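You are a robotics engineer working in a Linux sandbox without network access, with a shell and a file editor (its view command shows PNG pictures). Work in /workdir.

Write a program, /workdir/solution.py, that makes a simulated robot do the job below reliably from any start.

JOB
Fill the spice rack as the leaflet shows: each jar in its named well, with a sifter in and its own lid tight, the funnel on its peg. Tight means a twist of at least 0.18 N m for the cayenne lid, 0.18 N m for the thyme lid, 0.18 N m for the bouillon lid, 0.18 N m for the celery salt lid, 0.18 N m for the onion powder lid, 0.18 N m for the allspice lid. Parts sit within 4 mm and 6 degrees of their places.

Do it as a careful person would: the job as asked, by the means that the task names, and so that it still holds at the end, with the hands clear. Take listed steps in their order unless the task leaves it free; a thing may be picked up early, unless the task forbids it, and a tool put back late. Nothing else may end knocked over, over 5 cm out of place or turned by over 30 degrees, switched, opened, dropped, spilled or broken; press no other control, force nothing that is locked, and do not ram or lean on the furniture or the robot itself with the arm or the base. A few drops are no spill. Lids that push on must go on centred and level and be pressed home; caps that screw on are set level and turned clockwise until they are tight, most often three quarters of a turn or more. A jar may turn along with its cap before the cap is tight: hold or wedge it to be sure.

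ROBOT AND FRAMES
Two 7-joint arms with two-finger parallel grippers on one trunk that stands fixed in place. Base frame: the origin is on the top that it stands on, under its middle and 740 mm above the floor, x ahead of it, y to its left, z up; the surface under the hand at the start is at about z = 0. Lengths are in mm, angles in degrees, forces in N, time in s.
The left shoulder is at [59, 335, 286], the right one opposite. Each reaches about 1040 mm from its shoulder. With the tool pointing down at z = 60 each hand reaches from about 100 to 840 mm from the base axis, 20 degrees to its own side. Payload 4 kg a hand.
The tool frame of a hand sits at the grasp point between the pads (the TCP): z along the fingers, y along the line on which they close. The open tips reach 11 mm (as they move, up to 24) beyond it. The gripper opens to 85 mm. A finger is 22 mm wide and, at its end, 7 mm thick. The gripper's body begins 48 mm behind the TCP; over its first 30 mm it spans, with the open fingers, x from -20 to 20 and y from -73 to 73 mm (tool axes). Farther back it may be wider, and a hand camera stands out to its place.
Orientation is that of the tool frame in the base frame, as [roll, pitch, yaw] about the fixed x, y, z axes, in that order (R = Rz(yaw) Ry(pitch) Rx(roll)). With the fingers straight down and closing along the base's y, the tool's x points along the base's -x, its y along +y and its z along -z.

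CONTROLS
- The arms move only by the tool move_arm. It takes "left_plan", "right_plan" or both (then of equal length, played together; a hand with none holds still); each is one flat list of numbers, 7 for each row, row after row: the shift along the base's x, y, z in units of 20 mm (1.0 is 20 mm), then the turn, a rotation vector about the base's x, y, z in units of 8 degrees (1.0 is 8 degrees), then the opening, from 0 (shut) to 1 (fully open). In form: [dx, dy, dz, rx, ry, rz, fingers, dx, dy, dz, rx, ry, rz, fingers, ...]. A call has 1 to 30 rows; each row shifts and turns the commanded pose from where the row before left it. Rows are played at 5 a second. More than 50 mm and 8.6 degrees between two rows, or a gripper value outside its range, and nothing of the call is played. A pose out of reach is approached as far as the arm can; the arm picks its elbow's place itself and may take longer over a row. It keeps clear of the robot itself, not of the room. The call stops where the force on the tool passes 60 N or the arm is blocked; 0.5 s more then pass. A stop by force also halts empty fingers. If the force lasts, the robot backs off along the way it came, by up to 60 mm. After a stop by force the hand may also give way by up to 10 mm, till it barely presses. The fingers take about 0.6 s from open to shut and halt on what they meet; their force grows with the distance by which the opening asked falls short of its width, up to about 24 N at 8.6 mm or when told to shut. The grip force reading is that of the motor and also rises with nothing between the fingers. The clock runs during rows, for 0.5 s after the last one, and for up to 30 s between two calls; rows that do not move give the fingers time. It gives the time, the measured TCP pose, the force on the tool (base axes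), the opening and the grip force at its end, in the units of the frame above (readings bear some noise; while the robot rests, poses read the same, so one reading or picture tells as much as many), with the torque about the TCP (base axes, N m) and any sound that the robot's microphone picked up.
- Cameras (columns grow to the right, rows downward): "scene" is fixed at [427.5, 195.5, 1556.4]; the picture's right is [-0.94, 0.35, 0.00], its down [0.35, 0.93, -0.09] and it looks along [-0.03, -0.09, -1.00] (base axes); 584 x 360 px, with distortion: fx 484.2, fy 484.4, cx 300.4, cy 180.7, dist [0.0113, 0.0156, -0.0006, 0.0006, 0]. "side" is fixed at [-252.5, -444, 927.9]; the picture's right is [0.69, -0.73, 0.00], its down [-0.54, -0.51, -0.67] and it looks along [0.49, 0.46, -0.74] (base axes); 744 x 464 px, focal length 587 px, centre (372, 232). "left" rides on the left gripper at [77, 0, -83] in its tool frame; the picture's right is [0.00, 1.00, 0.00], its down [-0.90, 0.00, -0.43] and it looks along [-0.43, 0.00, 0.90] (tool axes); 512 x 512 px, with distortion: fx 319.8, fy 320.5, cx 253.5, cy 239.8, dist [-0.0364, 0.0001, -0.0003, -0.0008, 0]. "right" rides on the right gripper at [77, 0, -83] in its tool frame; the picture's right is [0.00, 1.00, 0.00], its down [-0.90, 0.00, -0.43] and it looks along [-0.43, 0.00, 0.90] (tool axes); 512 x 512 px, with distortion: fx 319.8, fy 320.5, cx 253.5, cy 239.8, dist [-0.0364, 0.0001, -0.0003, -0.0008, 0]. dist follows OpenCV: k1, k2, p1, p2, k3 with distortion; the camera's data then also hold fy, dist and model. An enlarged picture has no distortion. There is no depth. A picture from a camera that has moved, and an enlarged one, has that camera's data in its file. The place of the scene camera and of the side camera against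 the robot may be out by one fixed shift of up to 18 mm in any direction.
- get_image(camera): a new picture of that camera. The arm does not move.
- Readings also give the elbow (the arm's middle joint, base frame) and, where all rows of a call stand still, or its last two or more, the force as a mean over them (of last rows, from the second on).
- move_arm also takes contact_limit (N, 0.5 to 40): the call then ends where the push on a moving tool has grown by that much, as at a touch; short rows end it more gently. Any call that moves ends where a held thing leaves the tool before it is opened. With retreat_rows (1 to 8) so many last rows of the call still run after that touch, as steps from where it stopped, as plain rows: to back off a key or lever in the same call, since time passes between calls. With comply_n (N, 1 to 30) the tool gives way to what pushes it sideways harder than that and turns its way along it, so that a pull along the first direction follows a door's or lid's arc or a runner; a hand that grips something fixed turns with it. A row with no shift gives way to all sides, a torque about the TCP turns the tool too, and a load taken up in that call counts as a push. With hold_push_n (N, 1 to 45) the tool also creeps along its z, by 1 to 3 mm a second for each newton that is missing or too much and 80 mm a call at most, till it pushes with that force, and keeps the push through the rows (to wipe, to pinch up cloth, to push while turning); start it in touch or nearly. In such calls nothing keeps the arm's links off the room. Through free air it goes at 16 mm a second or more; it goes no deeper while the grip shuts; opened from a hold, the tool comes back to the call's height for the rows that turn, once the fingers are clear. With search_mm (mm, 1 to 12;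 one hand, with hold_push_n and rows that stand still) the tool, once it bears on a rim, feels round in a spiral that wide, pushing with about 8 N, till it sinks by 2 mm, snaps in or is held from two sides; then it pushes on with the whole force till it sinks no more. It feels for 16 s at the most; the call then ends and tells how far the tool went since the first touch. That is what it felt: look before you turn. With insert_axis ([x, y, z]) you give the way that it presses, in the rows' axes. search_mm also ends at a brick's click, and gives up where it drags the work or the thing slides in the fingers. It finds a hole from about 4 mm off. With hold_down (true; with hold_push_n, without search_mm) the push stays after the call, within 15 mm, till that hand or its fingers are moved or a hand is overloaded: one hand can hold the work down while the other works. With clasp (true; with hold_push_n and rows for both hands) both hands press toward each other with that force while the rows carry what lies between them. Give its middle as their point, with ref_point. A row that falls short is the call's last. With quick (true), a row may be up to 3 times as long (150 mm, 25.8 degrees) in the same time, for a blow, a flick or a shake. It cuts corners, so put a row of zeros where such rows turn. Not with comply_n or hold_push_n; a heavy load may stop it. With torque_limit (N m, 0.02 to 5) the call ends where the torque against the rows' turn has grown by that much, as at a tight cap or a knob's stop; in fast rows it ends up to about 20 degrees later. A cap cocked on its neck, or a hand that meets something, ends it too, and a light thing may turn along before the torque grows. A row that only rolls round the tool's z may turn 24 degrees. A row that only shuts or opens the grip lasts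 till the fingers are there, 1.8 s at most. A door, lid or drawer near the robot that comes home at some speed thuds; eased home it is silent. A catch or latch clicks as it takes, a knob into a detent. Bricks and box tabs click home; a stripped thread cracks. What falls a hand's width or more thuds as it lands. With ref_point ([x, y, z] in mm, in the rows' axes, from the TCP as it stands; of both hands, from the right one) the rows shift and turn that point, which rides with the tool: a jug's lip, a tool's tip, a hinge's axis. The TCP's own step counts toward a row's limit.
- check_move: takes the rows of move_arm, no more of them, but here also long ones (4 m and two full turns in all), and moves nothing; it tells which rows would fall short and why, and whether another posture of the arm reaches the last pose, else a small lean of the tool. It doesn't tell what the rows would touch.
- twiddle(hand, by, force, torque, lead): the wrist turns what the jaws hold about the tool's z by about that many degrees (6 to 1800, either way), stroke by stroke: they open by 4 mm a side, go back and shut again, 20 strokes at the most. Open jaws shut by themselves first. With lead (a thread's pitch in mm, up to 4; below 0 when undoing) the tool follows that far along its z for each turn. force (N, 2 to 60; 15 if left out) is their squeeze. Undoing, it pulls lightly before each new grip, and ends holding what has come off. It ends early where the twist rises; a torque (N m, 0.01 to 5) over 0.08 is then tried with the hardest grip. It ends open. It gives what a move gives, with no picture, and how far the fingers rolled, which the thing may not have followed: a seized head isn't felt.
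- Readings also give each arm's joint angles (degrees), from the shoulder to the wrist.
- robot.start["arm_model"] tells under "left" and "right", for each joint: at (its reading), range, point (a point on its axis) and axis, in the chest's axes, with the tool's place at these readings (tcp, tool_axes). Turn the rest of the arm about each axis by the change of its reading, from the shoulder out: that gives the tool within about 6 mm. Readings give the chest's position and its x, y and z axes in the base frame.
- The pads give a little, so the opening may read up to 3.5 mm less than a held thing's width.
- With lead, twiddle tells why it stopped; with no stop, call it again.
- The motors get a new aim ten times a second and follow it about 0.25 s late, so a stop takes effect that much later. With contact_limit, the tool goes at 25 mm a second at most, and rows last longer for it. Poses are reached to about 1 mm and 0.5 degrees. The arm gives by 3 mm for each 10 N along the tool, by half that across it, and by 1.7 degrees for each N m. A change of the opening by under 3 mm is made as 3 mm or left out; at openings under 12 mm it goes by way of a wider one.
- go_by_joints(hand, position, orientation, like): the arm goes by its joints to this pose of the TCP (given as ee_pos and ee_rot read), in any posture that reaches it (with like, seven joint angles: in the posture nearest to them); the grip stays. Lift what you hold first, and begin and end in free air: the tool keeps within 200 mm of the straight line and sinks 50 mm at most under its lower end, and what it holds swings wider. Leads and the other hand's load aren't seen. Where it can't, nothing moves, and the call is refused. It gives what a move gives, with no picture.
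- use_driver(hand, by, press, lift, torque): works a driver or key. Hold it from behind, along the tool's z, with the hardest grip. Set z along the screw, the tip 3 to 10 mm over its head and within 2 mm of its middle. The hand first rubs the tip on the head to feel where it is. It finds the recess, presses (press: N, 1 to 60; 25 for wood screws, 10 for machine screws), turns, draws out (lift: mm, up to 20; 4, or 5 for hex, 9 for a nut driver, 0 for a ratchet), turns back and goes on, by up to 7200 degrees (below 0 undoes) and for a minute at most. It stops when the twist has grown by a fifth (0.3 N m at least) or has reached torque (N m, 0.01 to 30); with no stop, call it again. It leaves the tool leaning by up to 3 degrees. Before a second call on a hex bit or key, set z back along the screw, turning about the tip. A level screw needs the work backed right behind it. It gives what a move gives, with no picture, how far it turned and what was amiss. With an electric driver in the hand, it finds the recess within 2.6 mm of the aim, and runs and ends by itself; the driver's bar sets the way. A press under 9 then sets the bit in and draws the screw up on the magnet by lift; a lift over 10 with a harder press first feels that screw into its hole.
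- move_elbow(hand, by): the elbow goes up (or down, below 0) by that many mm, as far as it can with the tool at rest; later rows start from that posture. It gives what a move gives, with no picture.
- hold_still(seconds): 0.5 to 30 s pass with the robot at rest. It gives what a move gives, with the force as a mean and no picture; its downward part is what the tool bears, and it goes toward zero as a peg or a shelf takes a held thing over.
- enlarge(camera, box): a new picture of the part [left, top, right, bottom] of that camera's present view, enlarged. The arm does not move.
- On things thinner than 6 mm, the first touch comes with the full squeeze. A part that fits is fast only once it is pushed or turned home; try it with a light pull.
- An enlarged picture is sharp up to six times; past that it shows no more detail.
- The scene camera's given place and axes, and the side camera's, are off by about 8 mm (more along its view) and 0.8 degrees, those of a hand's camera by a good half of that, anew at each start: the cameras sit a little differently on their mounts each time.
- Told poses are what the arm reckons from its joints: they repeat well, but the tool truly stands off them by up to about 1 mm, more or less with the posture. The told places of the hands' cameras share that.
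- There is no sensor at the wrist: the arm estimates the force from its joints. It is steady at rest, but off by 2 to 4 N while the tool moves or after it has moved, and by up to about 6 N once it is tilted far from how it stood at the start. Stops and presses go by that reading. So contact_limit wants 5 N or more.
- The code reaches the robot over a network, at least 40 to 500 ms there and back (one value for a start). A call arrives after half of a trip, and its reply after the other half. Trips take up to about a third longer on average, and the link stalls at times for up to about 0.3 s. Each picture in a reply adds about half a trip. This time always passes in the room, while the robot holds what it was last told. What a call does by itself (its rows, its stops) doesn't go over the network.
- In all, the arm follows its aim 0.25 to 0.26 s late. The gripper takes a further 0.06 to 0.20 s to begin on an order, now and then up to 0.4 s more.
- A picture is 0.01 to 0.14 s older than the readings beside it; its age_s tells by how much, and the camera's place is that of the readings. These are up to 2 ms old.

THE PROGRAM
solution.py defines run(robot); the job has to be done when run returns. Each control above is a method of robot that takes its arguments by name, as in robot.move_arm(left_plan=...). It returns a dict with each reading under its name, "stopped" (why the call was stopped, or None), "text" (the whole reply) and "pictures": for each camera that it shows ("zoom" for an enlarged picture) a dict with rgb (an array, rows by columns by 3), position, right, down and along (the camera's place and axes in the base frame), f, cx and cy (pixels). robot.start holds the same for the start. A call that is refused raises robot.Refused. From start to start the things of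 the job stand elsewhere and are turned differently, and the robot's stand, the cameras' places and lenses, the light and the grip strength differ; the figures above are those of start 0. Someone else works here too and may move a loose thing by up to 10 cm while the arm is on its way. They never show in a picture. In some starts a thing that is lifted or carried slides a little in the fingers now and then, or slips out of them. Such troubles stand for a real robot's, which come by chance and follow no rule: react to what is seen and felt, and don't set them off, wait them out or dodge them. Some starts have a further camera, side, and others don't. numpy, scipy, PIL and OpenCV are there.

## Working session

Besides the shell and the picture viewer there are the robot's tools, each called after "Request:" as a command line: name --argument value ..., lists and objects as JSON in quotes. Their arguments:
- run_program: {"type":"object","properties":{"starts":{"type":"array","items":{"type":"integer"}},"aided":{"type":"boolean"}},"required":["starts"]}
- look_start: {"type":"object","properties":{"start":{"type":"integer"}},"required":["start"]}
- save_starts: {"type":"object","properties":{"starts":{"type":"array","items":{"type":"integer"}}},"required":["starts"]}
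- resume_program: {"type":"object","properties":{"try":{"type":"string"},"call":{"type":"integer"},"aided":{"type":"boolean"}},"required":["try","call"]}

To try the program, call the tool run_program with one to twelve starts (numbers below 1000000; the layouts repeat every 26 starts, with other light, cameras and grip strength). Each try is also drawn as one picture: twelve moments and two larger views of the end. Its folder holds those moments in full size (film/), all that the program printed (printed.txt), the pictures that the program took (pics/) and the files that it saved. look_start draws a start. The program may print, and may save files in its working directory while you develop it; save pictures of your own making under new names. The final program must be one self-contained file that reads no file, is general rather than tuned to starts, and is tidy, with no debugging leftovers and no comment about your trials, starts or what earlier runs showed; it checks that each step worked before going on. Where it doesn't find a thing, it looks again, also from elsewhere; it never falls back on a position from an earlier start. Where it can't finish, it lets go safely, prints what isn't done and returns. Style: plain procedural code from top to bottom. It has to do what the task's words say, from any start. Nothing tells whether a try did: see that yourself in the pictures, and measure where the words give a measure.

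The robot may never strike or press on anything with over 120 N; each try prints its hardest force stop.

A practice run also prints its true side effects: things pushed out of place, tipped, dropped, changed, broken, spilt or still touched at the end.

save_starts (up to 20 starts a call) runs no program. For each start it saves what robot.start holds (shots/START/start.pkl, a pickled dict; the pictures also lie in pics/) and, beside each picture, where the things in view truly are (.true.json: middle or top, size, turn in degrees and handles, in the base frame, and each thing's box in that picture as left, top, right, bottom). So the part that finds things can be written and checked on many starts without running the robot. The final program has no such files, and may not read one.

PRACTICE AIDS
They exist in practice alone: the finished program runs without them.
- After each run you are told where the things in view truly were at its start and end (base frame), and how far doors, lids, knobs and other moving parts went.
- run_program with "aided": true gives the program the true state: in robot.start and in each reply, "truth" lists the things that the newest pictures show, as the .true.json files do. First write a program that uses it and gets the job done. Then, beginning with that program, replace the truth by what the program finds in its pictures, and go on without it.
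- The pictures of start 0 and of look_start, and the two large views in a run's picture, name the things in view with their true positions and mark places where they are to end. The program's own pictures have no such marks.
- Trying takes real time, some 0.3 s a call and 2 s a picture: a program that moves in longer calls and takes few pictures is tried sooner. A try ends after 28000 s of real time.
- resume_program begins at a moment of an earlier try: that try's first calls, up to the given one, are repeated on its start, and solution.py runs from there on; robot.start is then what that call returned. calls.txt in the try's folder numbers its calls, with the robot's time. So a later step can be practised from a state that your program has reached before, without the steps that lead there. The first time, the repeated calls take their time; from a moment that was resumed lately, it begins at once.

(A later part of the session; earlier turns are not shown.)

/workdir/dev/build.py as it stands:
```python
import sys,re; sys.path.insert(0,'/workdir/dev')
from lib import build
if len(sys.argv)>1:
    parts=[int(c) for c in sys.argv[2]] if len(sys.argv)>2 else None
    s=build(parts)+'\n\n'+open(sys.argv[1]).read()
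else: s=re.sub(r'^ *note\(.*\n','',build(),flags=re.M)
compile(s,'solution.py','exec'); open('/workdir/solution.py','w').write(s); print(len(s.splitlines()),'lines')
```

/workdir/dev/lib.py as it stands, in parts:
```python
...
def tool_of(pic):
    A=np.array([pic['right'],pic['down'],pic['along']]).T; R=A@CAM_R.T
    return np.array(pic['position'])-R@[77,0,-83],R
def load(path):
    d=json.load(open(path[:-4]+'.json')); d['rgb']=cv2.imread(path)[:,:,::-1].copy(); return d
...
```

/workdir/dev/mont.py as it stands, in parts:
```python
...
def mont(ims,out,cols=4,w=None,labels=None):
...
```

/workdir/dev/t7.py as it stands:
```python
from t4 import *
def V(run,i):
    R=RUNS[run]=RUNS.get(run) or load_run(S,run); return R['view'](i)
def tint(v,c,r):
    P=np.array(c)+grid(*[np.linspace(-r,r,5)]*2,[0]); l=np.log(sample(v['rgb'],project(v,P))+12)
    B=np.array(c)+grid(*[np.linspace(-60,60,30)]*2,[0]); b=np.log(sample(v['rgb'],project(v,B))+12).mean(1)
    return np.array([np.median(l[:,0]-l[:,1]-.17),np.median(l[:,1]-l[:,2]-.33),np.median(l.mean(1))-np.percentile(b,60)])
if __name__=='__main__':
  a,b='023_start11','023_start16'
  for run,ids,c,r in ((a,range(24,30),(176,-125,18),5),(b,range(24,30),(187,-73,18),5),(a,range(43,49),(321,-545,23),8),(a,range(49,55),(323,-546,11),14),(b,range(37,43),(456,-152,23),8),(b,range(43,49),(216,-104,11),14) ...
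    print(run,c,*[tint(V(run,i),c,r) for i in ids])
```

```bash
cd /workdir/dev; cp /tmp/w.txt /tmp/w_old.txt; (timeout 560 python3 mockdrop.py whole $(seq 0 25) > /tmp/w.txt 2>&1 &) ; sleep 3; timeout 400 python3 t10.py 028_start7 028_start10 028_start21 2>&1 | sed 's/| [0-9.]*s$//' > /tmp/n.txt; cd ..; mv src src_new; cp -r src_bak8 src; cd dev;  timeout 400 python3 t10.py 028_start7 028_start10 028_start21 2>&1 | sed 's/| [0-9.]*s$//' > /tmp/o.txt; cd ..; rm -r src; mv src_new src; wc -l /tmp/n.txt; diff /tmp/n.txt /tmp/o.txt; head -5 /tmp/n.txt; sleep 60; diff <(sed 's/cpu.*//' /tmp/w.txt) <(sed 's/cpu.*//' /tmp/w_old.txt)
```

```text
25 /tmp/n.txt
3c3
< 028_start7 55 3 jar onion powder -> 0.3s
---
> 028_start7 55 3 jar onion powder -> 0.2s
028_start7 28 3 jar thyme -> [336. 334.  22.] [90.  6.] 0.86 
028_start7 44 3 jar allspice -> [199. 467.  22.] [ 90. 141.] 0.93 
028_start7 55 3 jar onion powder -> 0.3s
028_start7 55 5 jar onion powder -> 0.3s
028_start7 92 3 sifter None -> [295. 208.  18.] [ 90. 180.] 0.89 | [-114.   36.    8.] [180.   0.] 0.58 | [354. 222.  97.] [0. 6.] 0.42 
24a25,56
> == layout 11 The rack is filled.
>       t 382.3 {'take': 21, 'relay': 2} 
> == layout 12 The rack is filled.
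>       t 433.4 {'take': 23, 'relay': 4} 
> == layout 13 The rack is filled.
>       t 440.5 {'take': 22, 'relay': 3} 
> == layout 14 The rack is filled.
>       t 420.8 {'take': 22, 'relay': 3} 
> == layout 15 The rack is filled.
>       t 388.0 {'take': 20, 'relay': 1} 
> == layout 16 The rack is filled.
>       t 409.1 {'take': 22, 'relay': 3} 
> == layout 17 The rack is filled.
>       t 426.8 {'take': 21, 'relay': 2} 
> == layout 18 The rack is filled.
>       t 451.7 {'take': 23, 'relay': 4} 
> == layout 19 The rack is filled.
>       t 426.7 {'take': 21, 'relay': 2} 
> == layout 20 The rack is filled.
>       t 482.1 {'take': 22, 'relay': 3} 
> == layout 21 MOCK limit right 185 502 80 -5 [ 405. -363.  340.]
> MOCK limit right 179 499 81 1 [ 392. -327.  356.]
> The rack is filled.
>       t 411.3 {'take': 22, 'relay': 3} 
> == layout 22 The rack is filled.
>       t 446.0 {'take': 23, 'relay': 4} 
> == layout 23 The rack is filled.
>       t 452.8 {'take': 23, 'relay': 4} 
> == layout 24 The rack is filled.
>       t 473.1 {'take': 22, 'relay': 3} 
> == layout 25 The rack is filled.
>       t 409.0 {'take': 22, 'relay': 3} 
```

```bash
sleep 130; cd /workdir; diff <(sed 's/cpu.*//' /tmp/w.txt) <(sed 's/cpu.*//' /tmp/w_old.txt) && echo same; cd dev; timeout 400 python3 mockdrop.py 200 80 | cut -c1-200; cd ..; sed -n 1,155p solution.py | sed -n 1,10p; sed -n '/^def grasp_stance/,$p' solution.py | head -5
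```

```text
48a49,56
> == layout 22 The rack is filled.
>       t 446.0 {'take': 23, 'relay': 4} 
> == layout 23 The rack is filled.
>       t 452.8 {'take': 23, 'relay': 4} 
> == layout 24 The rack is filled.
>       t 473.1 {'take': 22, 'relay': 3} 
> == layout 25 The rack is filled.
>       t 409.0 {'take': 22, 'relay': 3} 
238 FAIL layout 16 sifter thyme at [498.  36.] z 0 pitch 90 yaw 238 rack frame [ 18. 110.] {'stuck': 3} t 0 cpu 4
270 FAIL layout 15 sifter thyme at [608. 124.] z 0 pitch 0 yaw 37 rack frame [-71. 186.] {'stuck': 3} t 0 cpu 7
ok 78 of 80 mean takes 2.06
"""Fill the spice rack: jars into their wells, sifters in, lids tight, funnel on its peg.

Lengths are in mm and angles in degrees. A place on the table is (x, y, yaw), a tool pose is
(position, rotation matrix). Everything is found with the two hand cameras.
"""
import functools
import itertools

import cv2
import numpy as np
def grasp_stance(thing, azimuth, lean, deeper=0, ahead=0):
    """Where the tool takes a thing, if need be deeper or off its middle, but clear of what it lies on."""
    kind, pose = thing["kind"], thing["pose"]
    height, _, width = GRIPS[kind]
    tips = backed([*posed(np.array([0, 0, height]), pose) + ahead * spin(azimuth)[:, 0], azimuth, lean], -deeper)
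```

```bash
cd /workdir; diff <(sed 's/cpu.*//' /tmp/w.txt) <(sed 's/cpu.*//' /tmp/w_old.txt) && echo same; ls; python3 dev/build.py; grep -n "note(" solution.py | grep -v take_note; pgrep -af mockdrop
```

```text
same
dev
log.txt
pics
runs
shots
solution.py
src
src_bak1
src_bak2
src_bak3
src_bak4
src_bak5
src_bak6
src_bak7
src_bak8
start0
v
2002 lines
```

```bash
cd /workdir; cp -r src src_bak9; cp solution.py final_candidate_1.py; md5sum solution.py
```

```text
a60382f58681b65fd64249a7a5935826  solution.py
```

Request:
run_program --starts '[34,35,36,37,38,39,41,42]'

```text
start 34: the program ran to its end; ended at 1113 s after 459 calls; force stops 0; side effects: none; picture: runs/031_start34/film.png
truly, at the start (base frame, mm): spice rack middle [413.0, 64.0, 31.0], turned -84.0 degrees; cayenne jar middle [428.0, 359.0, 41.0], turned -115.0 degrees; jar sifter middle [398.0, 496.0, 8.0], turned 153.0 degrees; thyme jar middle [343.0, 419.0, 41.0], turned 153.0 degrees; jar sifter middle [457.0, 260.0, 8.0], turned -109.0 degrees; bouillon jar middle [228.0, 370.0, 41.0], turned -132.0 degrees; jar sifter middle [531.0, 267.0, 8.0], turned -2.0 degrees; celery salt jar middle [124.0, 229.0, 41.0], turned -122.0 degrees; jar sifter middle [496.0, -464.0, 8.0], turned -45.0 degrees; onion powder jar middle [258.0, 294.0, 41.0], turned -15.0 degrees; jar sifter middle [152.0, -201.0, 8.0], turned -87.0 degrees; allspice jar middle [262.0, 120.0, 41.0], turned -121.0 degrees; jar sifter middle [70.0, -217.0, 8.0], turned 142.0 degrees; spice funnel middle [89.0, 86.0, 25.0], turned 38.0 degrees; cayenne lid middle [518.0, -298.0, 11.0], turned -136.0 degrees; thyme lid middle [298.0, -303.0, 11.0], turned -136.0 degrees
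truly, at the end (base frame, mm): spice rack middle [413.0, 64.0, 31.0], turned -84.0 degrees; cayenne jar middle [451.0, 171.0, 85.0], turned -83.0 degrees; thyme jar middle [458.0, 100.0, 85.0], turned -173.0 degrees; jar sifter middle [381.0, 93.0, 93.0], turned -153.0 degrees; bouillon jar middle [466.0, 32.0, 85.0], turned -174.0 degrees; jar sifter middle [389.0, 23.0, 93.0], turned -65.0 degrees; celery salt jar middle [373.0, 162.0, 53.0], turned -83.0 degrees; jar sifter middle [466.0, 31.0, 125.0], turned -90.0 degrees; onion powder jar middle [381.0, 92.0, 53.0], turned -83.0 degrees; jar sifter middle [451.0, 170.0, 125.0], turned -41.0 degrees; allspice jar middle [388.0, 23.0, 53.0], turned -82.0 degrees; jar sifter middle [373.0, 163.0, 93.0], turned -166.0 degrees; spice funnel middle [396.0, -47.0, 37.0], turned -37.0 degrees; cayenne lid middle [451.0, 171.0, 126.0], turned 174.0 degrees; thyme lid middle [458.0, 100.0, 126.0], turned -110.0 degrees; bouillon lid middle [466.0, 32.0, 126.0], turned -124.0 degrees
The rack is filled.

start 35: the program ran to its end; ended at 1129 s after 452 calls; force stops 0; side effects: none; picture: runs/031_start35/film.png
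truly, at the start (base frame, mm): spice rack middle [342.0, 156.0, 31.0], turned -92.0 degrees; cayenne jar middle [395.0, 451.0, 41.0], turned 100.0 degrees; jar sifter middle [101.0, 189.0, 8.0], turned 2.0 degrees; thyme jar middle [521.0, 481.0, 41.0], turned -17.0 degrees; jar sifter middle [193.0, 257.0, 8.0], turned 3.0 degrees; bouillon jar middle [464.0, 345.0, 41.0], turned -172.0 degrees; jar sifter middle [213.0, 538.0, 8.0], turned -97.0 degrees; celery salt jar middle [299.0, 538.0, 41.0], turned 131.0 degrees; jar sifter middle [200.0, 152.0, 8.0], turned -64.0 degrees; onion powder jar middle [140.0, 409.0, 41.0], turned -164.0 degrees; jar sifter middle [435.0, -196.0, 8.0], turned 44.0 degrees; allspice jar middle [260.0, 437.0, 41.0], turned -14.0 degrees; jar sifter middle [223.0, -112.0, 8.0], turned -35.0 degrees; spice funnel middle [356.0, 377.0, 25.0], turned 14.0 degrees; cayenne lid middle [595.0, -73.0, 11.0], turned -45.0 degrees; thyme lid middle [310.0, -40.0, 11.0], turned -42.0 degrees
truly, at the end (base frame, mm): spice rack middle [342.0, 156.0, 31.0], turned -92.0 degrees; cayenne jar middle [394.0, 256.0, 85.0], turned 88.0 degrees; jar sifter middle [316.0, 259.0, 93.0], turned -12.0 degrees; thyme jar middle [392.0, 186.0, 85.0], turned -91.0 degrees; jar sifter middle [314.0, 189.0, 93.0], turned -56.0 degrees; bouillon jar middle [389.0, 116.0, 85.0], turned 178.0 degrees; jar sifter middle [390.0, 117.0, 125.0], turned -158.0 degrees; celery salt jar middle [316.0, 259.0, 53.0], turned 89.0 degrees; jar sifter middle [311.0, 119.0, 93.0], turned -138.0 degrees; onion powder jar middle [314.0, 189.0, 53.0], turned 179.0 degrees; jar sifter middle [394.0, 257.0, 125.0], turned 104.0 degrees; allspice jar middle [312.0, 118.0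, 53.0], turned -91.0 degrees; jar sifter middle [392.0, 186.0, 125.0], turned 42.0 degrees; spice funnel middle [309.0, 48.0, 37.0], turned -90.0 degrees; cayenne lid middle [394.0, 256.0, 126.0], turned -4.0 degrees; thyme lid middle [392.0, 186.0, 126.0], turned -135.0 degrees
The rack is filled.

start 36: the program ran to its end; ended at 1146 s after 446 calls; force stops 0; side effects: none; picture: runs/031_start36/film.png
truly, at the start (base frame, mm): spice rack middle [411.0, 52.0, 31.0], turned -82.0 degrees; cayenne jar middle [363.0, 437.0, 41.0], turned -119.0 degrees; jar sifter middle [448.0, 406.0, 8.0], turned 42.0 degrees; thyme jar middle [264.0, 153.0, 41.0], turned 115.0 degrees; jar sifter middle [254.0, 301.0, 8.0], turned 62.0 degrees; bouillon jar middle [372.0, 344.0, 41.0], turned 138.0 degrees; jar sifter middle [175.0, 378.0, 8.0], turned -66.0 degrees; celery salt jar middle [446.0, 535.0, 41.0], turned -101.0 degrees; jar sifter middle [622.0, -283.0, 8.0], turned -175.0 degrees; onion powder jar middle [425.0, 266.0, 41.0], turned 27.0 degrees; jar sifter middle [267.0, -250.0, 8.0], turned 88.0 degrees; allspice jar middle [121.0, 159.0, 41.0], turned -11.0 degrees; jar sifter middle [404.0, -357.0, 8.0], turned -97.0 degrees; spice funnel middle [265.0, -89.0, 25.0], turned -75.0 degrees; cayenne lid middle [99.0, -12.0, 11.0], turned -98.0 degrees; thyme lid middle [281.0, -392.0, 11.0], turned 46.0 degrees
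truly, at the end (base frame, mm): spice rack middle [411.0, 52.0, 31.0], turned -83.0 degrees; cayenne jar middle [446.0, 160.0, 85.0], turned -172.0 degrees; jar sifter middle [456.0, 90.0, 125.0], turned 42.0 degrees; thyme jar middle [456.0, 90.0, 85.0], turned -173.0 degrees; jar sifter middle [379.0, 80.0, 93.0], turned 3.0 degrees; bouillon jar middle [465.0, 21.0, 85.0], turned -173.0 degrees; jar sifter middle [370.0, 150.0, 93.0], turned -177.0 degrees; celery salt jar middle [370.0, 149.0, 53.0], turned -82.0 degrees; jar sifter middle [447.0, 160.0, 125.0], turned -177.0 degrees; onion powder jar middle [378.0, 80.0, 53.0], turned 9.0 degrees; jar sifter middle [465.0, 20.0, 125.0], turned 162.0 degrees; allspice jar middle [388.0, 11.0, 53.0], turned -171.0 degrees; jar sifter middle [388.0, 10.0, 93.0], turned -81.0 degrees; spice funnel middle [396.0, -60.0, 37.0], turned -90.0 degrees; cayenne lid middle [446.0, 160.0, 126.0], turned -133.0 degrees; thyme lid middle [456.0, 90.0, 126.0], turned 78.0 degrees
The rack is filled.

start 37: the program ran to its end; ended at 1076 s after 453 calls; force stops 0; side effects: none; picture: runs/031_start37/film.png
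truly, at the start (base frame, mm): spice rack middle [413.0, -143.0, 31.0], turned -85.0 degrees; cayenne jar middle [118.0, -28.0, 41.0], turned 95.0 degrees; jar sifter middle [506.0, 153.0, 8.0], turned -70.0 degrees; thyme jar middle [186.0, 106.0, 41.0], turned -128.0 degrees; jar sifter middle [416.0, 234.0, 8.0], turned -59.0 degrees; bouillon jar middle [437.0, 135.0, 41.0], turned -102.0 degrees; jar sifter middle [266.0, -168.0, 8.0], turned -78.0 degrees; celery salt jar middle [308.0, 230.0, 41.0], turned 9.0 degrees; jar sifter middle [225.0, -583.0, 8.0], turned 31.0 degrees; onion powder jar middle [343.0, 149.0, 41.0], turned -180.0 degrees; jar sifter middle [83.0, -455.0, 8.0], turned -147.0 degrees; allspice jar middle [334.0, 80.0, 41.0], turned 32.0 degrees; jar sifter middle [401.0, -420.0, 8.0], turned -45.0 degrees; spice funnel middle [349.0, -341.0, 25.0], turned -102.0 degrees; cayenne lid middle [259.0, -412.0, 11.0], turned -28.0 degrees; thyme lid middle [403.0, -607.0, 11.0], turned -6.0 degrees
truly, at the end (base frame, mm): spice rack middle [413.0, -143.0, 31.0], turned -85.0 degrees; cayenne jar middle [453.0, -37.0, 85.0], turned 97.0 degrees; thyme jar middle [459.0, -107.0, 85.0], turned -85.0 degrees; jar sifter middle [381.0, -113.0, 93.0], turned -124.0 degrees; bouillon jar middle [465.0, -177.0, 85.0], turned -84.0 degrees; jar sifter middle [459.0, -107.0, 125.0], turned -106.0 degrees; celery salt jar middle [375.0, -44.0, 53.0], turned 7.0 degrees; jar sifter middle [465.0, -177.0, 125.0], turned 96.0 degrees; onion powder jar middle [381.0, -113.0, 53.0], turned -84.0 degrees; jar sifter middle [375.0, -44.0, 93.0], turned -29.0 degrees; allspice jar middle [387.0, -183.0, 53.0], turned 95.0 degrees; jar sifter middle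 [453.0, -37.0, 125.0], turned 17.0 degrees; spice funnel middle [393.0, -254.0, 37.0], turned -102.0 degrees; cayenne lid middle [453.0, -37.0, 126.0], turned -53.0 degrees; thyme lid middle [459.0, -107.0, 126.0], turned -11.0 degrees; bouillon lid middle [465.0, -177.0, 126.0], turned -87.0 degrees
The rack is filled.

start 38: the program ran to its end; ended at 1222 s after 480 calls; force stops 0; side effects: none; picture: runs/031_start38/film.png
truly, at the start (base frame, mm): spice rack middle [380.0, -29.0, 31.0], turned 77.0 degrees; cayenne jar middle [115.0, 223.0, 41.0], turned -166.0 degrees; jar sifter middle [213.0, 25.0, 8.0], turned -9.0 degrees; thyme jar middle [335.0, 293.0, 41.0], turned -159.0 degrees; jar sifter middle [180.0, 368.0, 8.0], turned 66.0 degrees; bouillon jar middle [433.0, 296.0, 41.0], turned -176.0 degrees; jar sifter middle [397.0, 178.0, 8.0], turned -57.0 degrees; celery salt jar middle [202.0, 124.0, 41.0], turned -158.0 degrees; jar sifter middle [213.0, -248.0, 8.0], turned 53.0 degrees; onion powder jar middle [297.0, 217.0, 41.0], turned 154.0 degrees; jar sifter middle [350.0, -309.0, 8.0], turned 178.0 degrees; allspice jar middle [534.0, 321.0, 41.0], turned 78.0 degrees; jar sifter middle [359.0, -235.0, 8.0], turned 22.0 degrees; spice funnel middle [136.0, -188.0, 25.0], turned 20.0 degrees; cayenne lid middle [452.0, -255.0, 11.0], turned 138.0 degrees; thyme lid middle [282.0, -384.0, 11.0], turned 99.0 degrees
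truly, at the end (base frame, mm): spice rack middle [381.0, -29.0, 31.0], turned 77.0 degrees; cayenne jar middle [310.0, -117.0, 85.0], turned 169.0 degrees; jar sifter middle [417.0, 2.0, 93.0], turned 36.0 degrees; thyme jar middle [326.0, -49.0, 85.0], turned 169.0 degrees; jar sifter middle [386.0, -135.0, 93.0], turned 18.0 degrees; bouillon jar middle [341.0, 19.0, 85.0], turned 168.0 degrees; jar sifter middle [326.0, -49.0, 125.0], turned -40.0 degrees; celery salt jar middle [386.0, -135.0, 53.0], turned -103.0 degrees; jar sifter middle [341.0, 20.0, 125.0], turned 116.0 degrees; onion powder jar middle [402.0, -66.0, 53.0], turned 169.0 degrees; jar sifter middle [401.0, -66.0, 93.0], turned 163.0 degrees; allspice jar middle [417.0, 2.0, 53.0], turned 79.0 degrees; jar sifter middle [310.0, -117.0, 125.0], turned 67.0 degrees; spice funnel middle [433.0, 71.0, 37.0], turned 51.0 degrees; cayenne lid middle [310.0, -117.0, 126.0], turned 62.0 degrees; thyme lid middle [326.0, -49.0, 126.0], turned 126.0 degrees
The rack is filled.

start 39: the program ran to its end; ended at 1168 s after 469 calls; force stops 0; side effects: none; picture: runs/031_start39/film.png
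truly, at the start (base frame, mm): spice rack middle [394.0, -343.0, 31.0], turned 95.0 degrees; cayenne jar middle [330.0, -110.0, 41.0], turned -140.0 degrees; jar sifter middle [146.0, 66.0, 8.0], turned 72.0 degrees; thyme jar middle [584.0, -9.0, 41.0], turned 17.0 degrees; jar sifter middle [197.0, -239.0, 8.0], turned 161.0 degrees; bouillon jar middle [373.0, -22.0, 41.0], turned 136.0 degrees; jar sifter middle [485.0, -102.0, 8.0], turned -162.0 degrees; celery salt jar middle [462.0, 92.0, 41.0], turned 10.0 degrees; jar sifter middle [440.0, -704.0, 8.0], turned 28.0 degrees; onion powder jar middle [147.0, -159.0, 41.0], turned 172.0 degrees; jar sifter middle [171.0, -333.0, 8.0], turned -62.0 degrees; allspice jar middle [137.0, -87.0, 41.0], turned 18.0 degrees; jar sifter middle [303.0, -756.0, 8.0], turned -51.0 degrees; spice funnel middle [362.0, -590.0, 25.0], turned -142.0 degrees; cayenne lid middle [518.0, -702.0, 11.0], turned 71.0 degrees; thyme lid middle [353.0, -673.0, 11.0], turned -21.0 degrees
truly, at the end (base frame, mm): spice rack middle [394.0, -343.0, 31.0], turned 95.0 degrees; cayenne jar middle [353.0, -449.0, 85.0], turned -175.0 degrees; jar sifter middle [342.0, -309.0, 125.0], turned -2.0 degrees; thyme jar middle [348.0, -379.0, 85.0], turned 6.0 degrees; jar sifter middle [426.0, -372.0, 93.0], turned 122.0 degrees; bouillon jar middle [342.0, -309.0, 85.0], turned 96.0 degrees; jar sifter middle [420.0, -303.0, 93.0], turned -176.0 degrees; celery salt jar middle [431.0, -442.0, 53.0], turned 6.0 degrees; jar sifter middle [348.0, -379.0, 125.0], turned 71.0 degrees; onion powder jar middle [425.0, -372.0, 53.0], turned 96.0 degrees; jar sifter middle [431.0, -442.0, 93.0], turned 159.0 degrees; allspice jar middle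 [420.0, -303.0, 53.0], turned -84.0 degrees; jar sifter middle [352.0, -449.0, 125.0], turned 9.0 degrees; spice funnel middle [415.0, -232.0, 37.0], turned -97.0 degrees; cayenne lid middle [353.0, -449.0, 126.0], turned 67.0 degrees; thyme lid middle [348.0, -379.0, 126.0], turned -11.0 degrees
The rack is filled.

start 41: the program ran to its end; ended at 1179 s after 452 calls; force stops 0; side effects: none; picture: runs/031_start41/film.png
truly, at the start (base frame, mm): spice rack middle [418.0, 64.0, 31.0], turned -93.0 degrees; cayenne jar middle [417.0, 259.0, 41.0], turned 30.0 degrees; jar sifter middle [242.0, 143.0, 8.0], turned -50.0 degrees; thyme jar middle [436.0, 422.0, 41.0], turned 70.0 degrees; jar sifter middle [153.0, 69.0, 8.0], turned 18.0 degrees; bouillon jar middle [302.0, 349.0, 41.0], turned -63.0 degrees; jar sifter middle [219.0, 64.0, 8.0], turned -71.0 degrees; celery salt jar middle [159.0, 259.0, 41.0], turned -169.0 degrees; jar sifter middle [237.0, -181.0, 8.0], turned -53.0 degrees; onion powder jar middle [235.0, 500.0, 41.0], turned -137.0 degrees; jar sifter middle [446.0, -128.0, 8.0], turned -2.0 degrees; allspice jar middle [227.0, 226.0, 41.0], turned -12.0 degrees; jar sifter middle [401.0, -327.0, 8.0], turned 81.0 degrees; spice funnel middle [93.0, -164.0, 25.0], turned -127.0 degrees; cayenne lid middle [360.0, -145.0, 11.0], turned 55.0 degrees; thyme lid middle [252.0, -304.0, 11.0], turned -35.0 degrees
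truly, at the end (base frame, mm): spice rack middle [418.0, 64.0, 31.0], turned -93.0 degrees; cayenne jar middle [473.0, 163.0, 85.0], turned 88.0 degrees; jar sifter middle [465.0, 24.0, 125.0], turned -124.0 degrees; thyme jar middle [469.0, 93.0, 85.0], turned 88.0 degrees; jar sifter middle [396.0, 167.0, 93.0], turned 78.0 degrees; bouillon jar middle [465.0, 24.0, 85.0], turned -92.0 degrees; jar sifter middle [392.0, 98.0, 93.0], turned -25.0 degrees; celery salt jar middle [395.0, 168.0, 53.0], turned 178.0 degrees; jar sifter middle [473.0, 163.0, 125.0], turned 23.0 degrees; onion powder jar middle [392.0, 98.0, 53.0], turned 177.0 degrees; jar sifter middle [387.0, 27.0, 93.0], turned 59.0 degrees; allspice jar middle [387.0, 28.0, 53.0], turned -3.0 degrees; jar sifter middle [469.0, 94.0, 125.0], turned 76.0 degrees; spice funnel middle [382.0, -43.0, 37.0], turned 173.0 degrees; cayenne lid middle [473.0, 163.0, 126.0], turned 70.0 degrees; thyme lid middle [469.0, 93.0, 126.0], turned -8.0 degrees
The rack is filled.

start 42: the program ran to its end; ended at 1381 s after 578 calls; force stops 0; side effects: none; picture: runs/031_start42/film.png
truly, at the start (base frame, mm): spice rack middle [394.0, 82.0, 31.0], turned -105.0 degrees; cayenne jar middle [419.0, 455.0, 41.0], turned -128.0 degrees; jar sifter middle [124.0, 88.0, 8.0], turned 141.0 degrees; thyme jar middle [210.0, 242.0, 41.0], turned -21.0 degrees; jar sifter middle [393.0, 340.0, 8.0], turned -30.0 degrees; bouillon jar middle [279.0, 353.0, 41.0], turned -55.0 degrees; jar sifter middle [216.0, 36.0, 8.0], turned -62.0 degrees; celery salt jar middle [508.0, 297.0, 41.0], turned 47.0 degrees; jar sifter middle [182.0, -191.0, 8.0], turned -172.0 degrees; onion powder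 jar middle [243.0, 464.0, 41.0], turned 96.0 degrees; jar sifter middle [211.0, -56.0, 8.0], turned -49.0 degrees; allspice jar middle [557.0, 419.0, 41.0], turned 16.0 degrees; jar sifter middle [333.0, -435.0, 8.0], turned -171.0 degrees; spice funnel middle [333.0, -162.0, 25.0], turned 146.0 degrees; cayenne lid middle [555.0, -275.0, 11.0], turned -72.0 degrees; thyme lid middle [453.0, -152.0, 11.0], turned -135.0 degrees
truly, at the end (base frame, mm): spice rack middle [394.0, 82.0, 31.0], turned -105.0 degrees; cayenne jar middle [467.0, 168.0, 85.0], turned 166.0 degrees; jar sifter middle [449.0, 101.0, 125.0], turned -159.0 degrees; thyme jar middle [450.0, 101.0, 85.0], turned -104.0 degrees; jar sifter middle [432.0, 32.0, 125.0], turned -44.0 degrees; bouillon jar middle [432.0, 32.0, 85.0], turned -105.0 degrees; jar sifter middle [466.0, 168.0, 125.0], turned -16.0 degrees; celery salt jar middle [392.0, 188.0, 53.0], turned -13.0 degrees; jar sifter middle [374.0, 120.0, 93.0], turned -114.0 degrees; onion powder jar middle [374.0, 120.0, 53.0], turned 77.0 degrees; jar sifter middle [356.0, 52.0, 93.0], turned 14.0 degrees; allspice jar middle [356.0, 53.0, 53.0], turned -13.0 degrees; jar sifter middle [392.0, 188.0, 93.0], turned -167.0 degrees; spice funnel middle [339.0, -15.0, 37.0], turned -169.0 degrees; cayenne lid middle [467.0, 168.0, 126.0], turned -46.0 degrees; thyme lid middle [450.0, 101.0, 126.0], turned 131.0 degrees
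The rack is filled.
```

```bash
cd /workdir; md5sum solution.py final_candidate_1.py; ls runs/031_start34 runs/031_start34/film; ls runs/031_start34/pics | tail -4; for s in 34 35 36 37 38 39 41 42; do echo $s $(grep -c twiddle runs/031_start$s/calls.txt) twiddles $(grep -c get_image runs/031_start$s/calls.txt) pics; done
```

```text
a60382f58681b65fd64249a7a5935826  solution.py
a60382f58681b65fd64249a7a5935826  final_candidate_1.py
runs/031_start34:
calls.txt
film
film.png
pics
printed.txt
solution.py

runs/031_start34/film:
00_0s.png
01_42s.png
02_65s.png
03_103s.png
04_161s.png
05_229s.png
06_288s.png
07_399s.png
08_492s.png
09_742s.png
10_915s.png
11_1113s.png
500_right.json
500_right.png
507_right.json
507_right.png
34 6 twiddles 104 pics
35 6 twiddles 105 pics
36 6 twiddles 102 pics
37 6 twiddles 106 pics
38 6 twiddles 106 pics
39 6 twiddles 100 pics
41 6 twiddles 101 pics
42 6 twiddles 135 pics
```

View /workdir/runs/031_start42/film.png

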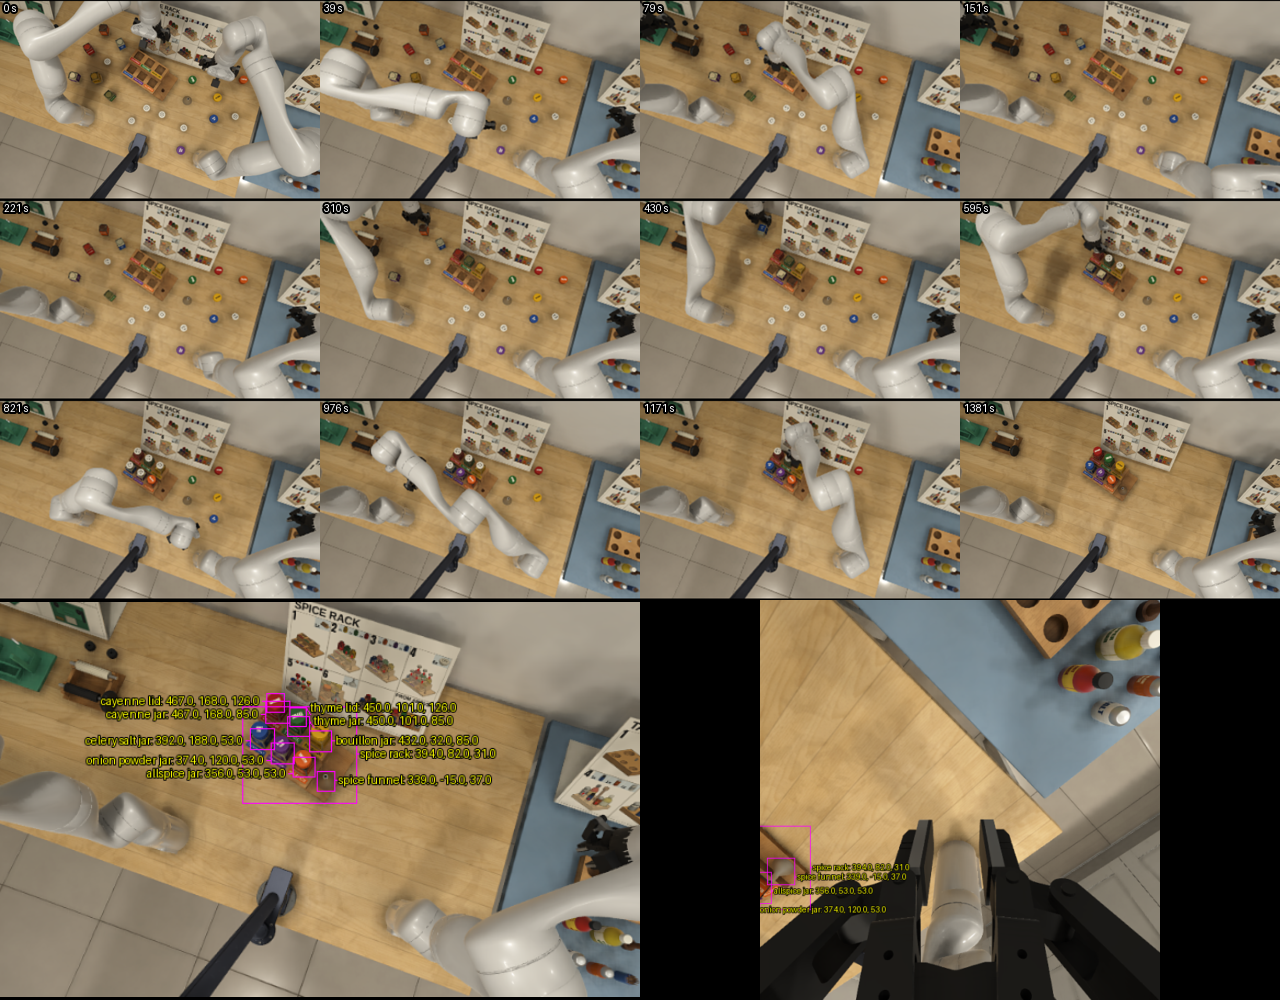

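```bash
cd /workdir/dev; cat mont.py | head -20; python3 - <<'EOF'
import glob,cv2,json,numpy as np
from mont import mont
ims=[];lab=[]
for s in (34,35,36,37,38,39,41,42):
    f=sorted(glob.glob(f'/workdir/runs/031_start{s}/pics/*.png'))
    ims.append(cv2.imread(f[-2])); lab.append(f'{s} '+f[-2].split('/')[-1])
mont(ims,'/workdir/v/a.png',4,480,lab)
from lib import tool_of
for f in sorted(glob.glob('/workdir/runs/031_start42/pics/*.json')):
    d=json.load(open(f))
    if 'left' in f or 'right' in f:
        print(f.split('/')[-1][:5],tool_of(d)[0].round().astype(int).tolist(),end='; ')
EOF
```

```text
import sys,cv2,numpy as np
def mont(ims,out,cols=4,w=None,labels=None):
    ims=[cv2.imread(i) if isinstance(i,str) else i for i in ims]
    w=w or ims[0].shape[1]; h=int(round(w*ims[0].shape[0]/ims[0].shape[1]))
    ims=[cv2.resize(i,(w,h),interpolation=cv2.INTER_AREA if i.shape[1]>w else cv2.INTER_CUBIC) for i in ims]
    if labels:
        for i,l in zip(ims,labels):
            cv2.putText(i,str(l),(3,14),0,0.45,(0,0,0),3);cv2.putText(i,str(l),(3,14),0,0.45,(0,255,255),1)
    while len(ims)%cols: ims.append(ims[0]*0)
    cv2.imwrite(out,np.vstack([np.hstack(ims[r:r+cols]) for r in range(0,len(ims),cols)]))
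if __name__=='__main__':
    mont(sys.argv[4:],sys.argv[1],int(sys.argv[2]),int(sys.argv[3]),[a.split('/')[-1][:-4] for a in sys.argv[4:]])
000_l [454, 68, 366]; 000_r [405, -219, 355]; 005_l [261, 221, 461]; 006_r [260, -220, 460]; 013_l [405, 117, 262]; 016_l [391, 139, 180]; 018_l [390, 112, 261]; 022_l [403, 90, 181]; 027_l [93, -66, 402]; 030_l [342, 48, 401]; 034_l [457, 299, 401]; 036_l [386, 561, 401]; 040_l [164, 718, 401]; 042_l [-109, 695, 401]; 050_r [401, 120, 260]; 053_r [376, 109, 180]; 057_r [403, 103, 259]; 059_r [427, 116, 179]; 062_r [94, 66, 400]; 066_r [342, -48, 400]; 068_r [459, -296, 400]; 072_r [387, -563, 399]; 074_r [165, -717, 400]; 078_r [-109, -695, 399]; 084_l [305, 373, 180]; 087_l [290, 362, 116]; 099_l [213, 135, 182]; 101_l [212, 134, 118]; 107_l [429, 34, 190]; 115_l [429, 33, 173]; 127_r [209, 241, 182]; 129_r [210, 241, 116]; 135_r [446, 100, 190]; 143_r [447, 100, 171]; 150_l [415, 454, 185]; 152_l [418, 454, 118]; 158_l [467, 167, 190]; 165_l [465, 168, 174]; 167_l [553, 422, 182]; 170_l [555, 420, 118]; 175_l [354, 52, 158]; 183_l [354, 53, 142]; 187_l [273, 470, 179]; 189_l [258, 465, 116]; 199_l [333, 435, 182]; 201_l [334, 436, 119]; 207_l [371, 121, 159]; 213_l [370, 120, 156]; 221_l [371, 120, 141]; 224_l [506, 297, 183]; 226_l [506, 298, 118]; 233_l [500, 304, 261]; 235_l [506, 298, 301]; 237_l [507, 297, 300]; 239_l [610, 326, 148]; 242_l [608, 326, 83]; 251_l [504, 315, 261]; 255_l [512, 316, 299]; 257_l [513, 316, 301]; 259_l [554, 314, 144]; 261_l [536, 314, 81]; 273_l [513, 406, 183]; 276_l [501, 411, 183]; 278_l [502, 411, 118]; 284_l [389, 188, 158]; 291_l [388, 189, 143]; 293_l [391, 340, 143]; 295_l [391, 340, 78]; 301_l [429, 33, 210]; 308_l [429, 34, 200]; 310_l [122, 89, 143]; 312_l [122, 89, 78]; 318_l [448, 102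, 209]; 325_l [447, 101, 199]; 327_l [214, 36, 143]; 329_l [214, 36, 78]; 334_l [465, 169, 209]; 342_l [465, 169, 199]; 345_l [209, -56, 143]; 347_l [209, -54, 79]; 352_l [355, 53, 178]; 360_l [354, 53, 168]; 364_l [179, -191, 143]; 366_l [180, -190, 78]; 371_l [372, 121, 178]; 379_l [371, 120, 170]; 385_r [334, -435, 142]; 387_r [331, -436, 77]; 392_r [390, 188, 176]; 400_r [388, 187, 161]; 403_r [548, -422, 142]; 405_r [546, -421, 77]; 410_r [355, 53, 204]; 422_r [357, 51, 172]; 424_r [81, -149, 125]; 426_r [72, -181, 69]; 442_l [124, -166, 144]; 444_l [122, -163, 79]; 449_l [372, 121, 205]; 460_l [373, 121, 174]; 464_l [281, -329, 143]; 466_l [281, -328, 79]; 472_l [290, 226, 261]; 474_l [297, 230, 301]; 476_l [298, 230, 301]; 486_r [228, 207, 142]; 489_r [169, 190, 121]; 491_r [202, 201, 65]; 503_r [244, 247, 260]; 505_r [244, 255, 298]; 507_r [243, 257, 300]; 509_r [243, 255, 146]; 511_r [244, 255, 81]; 520_r [244, 247, 258]; 522_r [243, 255, 301]; 524_r [244, 246, 143]; 527_r [243, 245, 78]; 532_r [390, 187, 204]; 543_r [392, 187, 172]; 546_r [401, -314, 142]; 548_r [401, -314, 78]; 553_r [430, 31, 235]; 564_r [432, 33, 206]; 566_r [453, -152, 142]; 568_r [452, -153, 78]; 573_r [448, 99, 236]; 584_r [448, 101, 203]; 587_r [555, -310, 138]; 589_r [555, -292, 75]; 598_r [513, -344, 142]; 600_r [511, -346, 76]; 605_r [466, 168, 236]; 616_r [466, 168, 204]; 618_r [332, -162, 170]; 620_r [331, -162, 106]; 625_r [336, -15, 172]; 632_r [338, -18, 129]; 
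```

View /workdir/v/a.png

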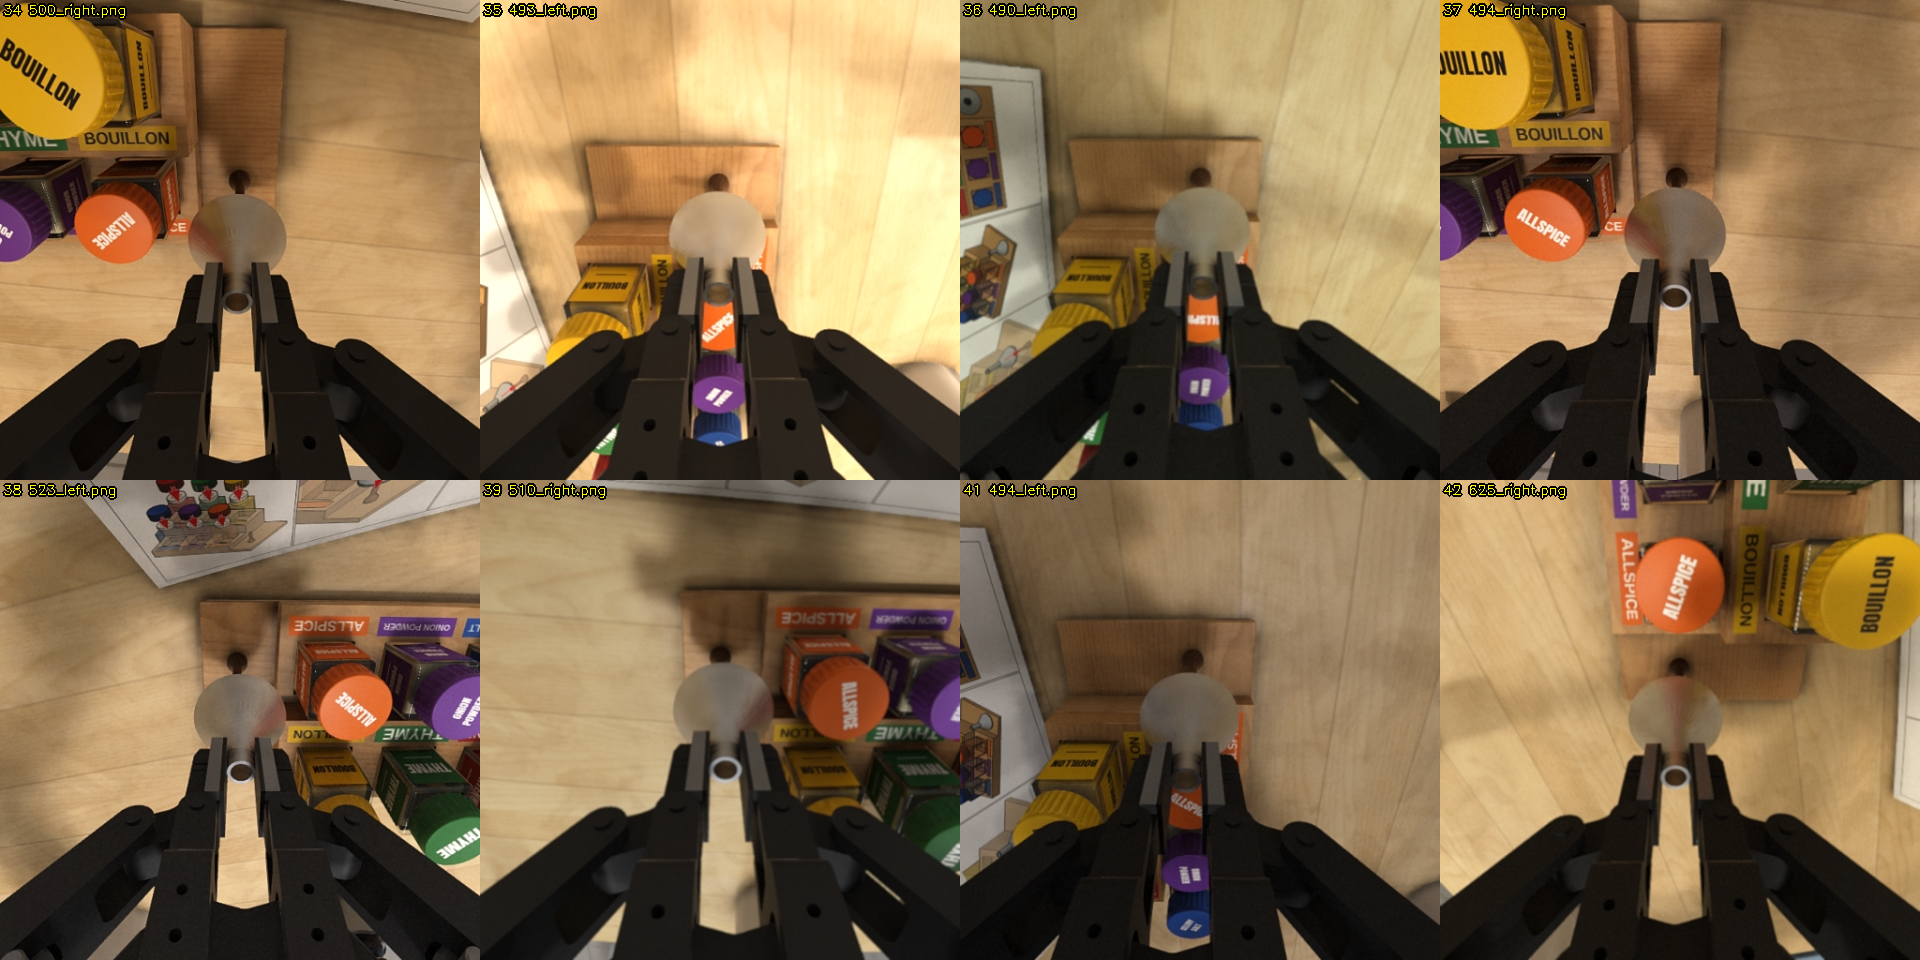

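```bash
cd /workdir/dev; P=/workdir/runs/031_start42/pics; python3 mont.py ../v/a.png 5 380 $P/226_left.png $P/233_left.png $P/242_left.png $P/251_left.png $P/278_left.png $P/466_left.png $P/472_left.png $P/491_right.png $P/503_right.png $P/527_right.png
```

```text
(no output)
```

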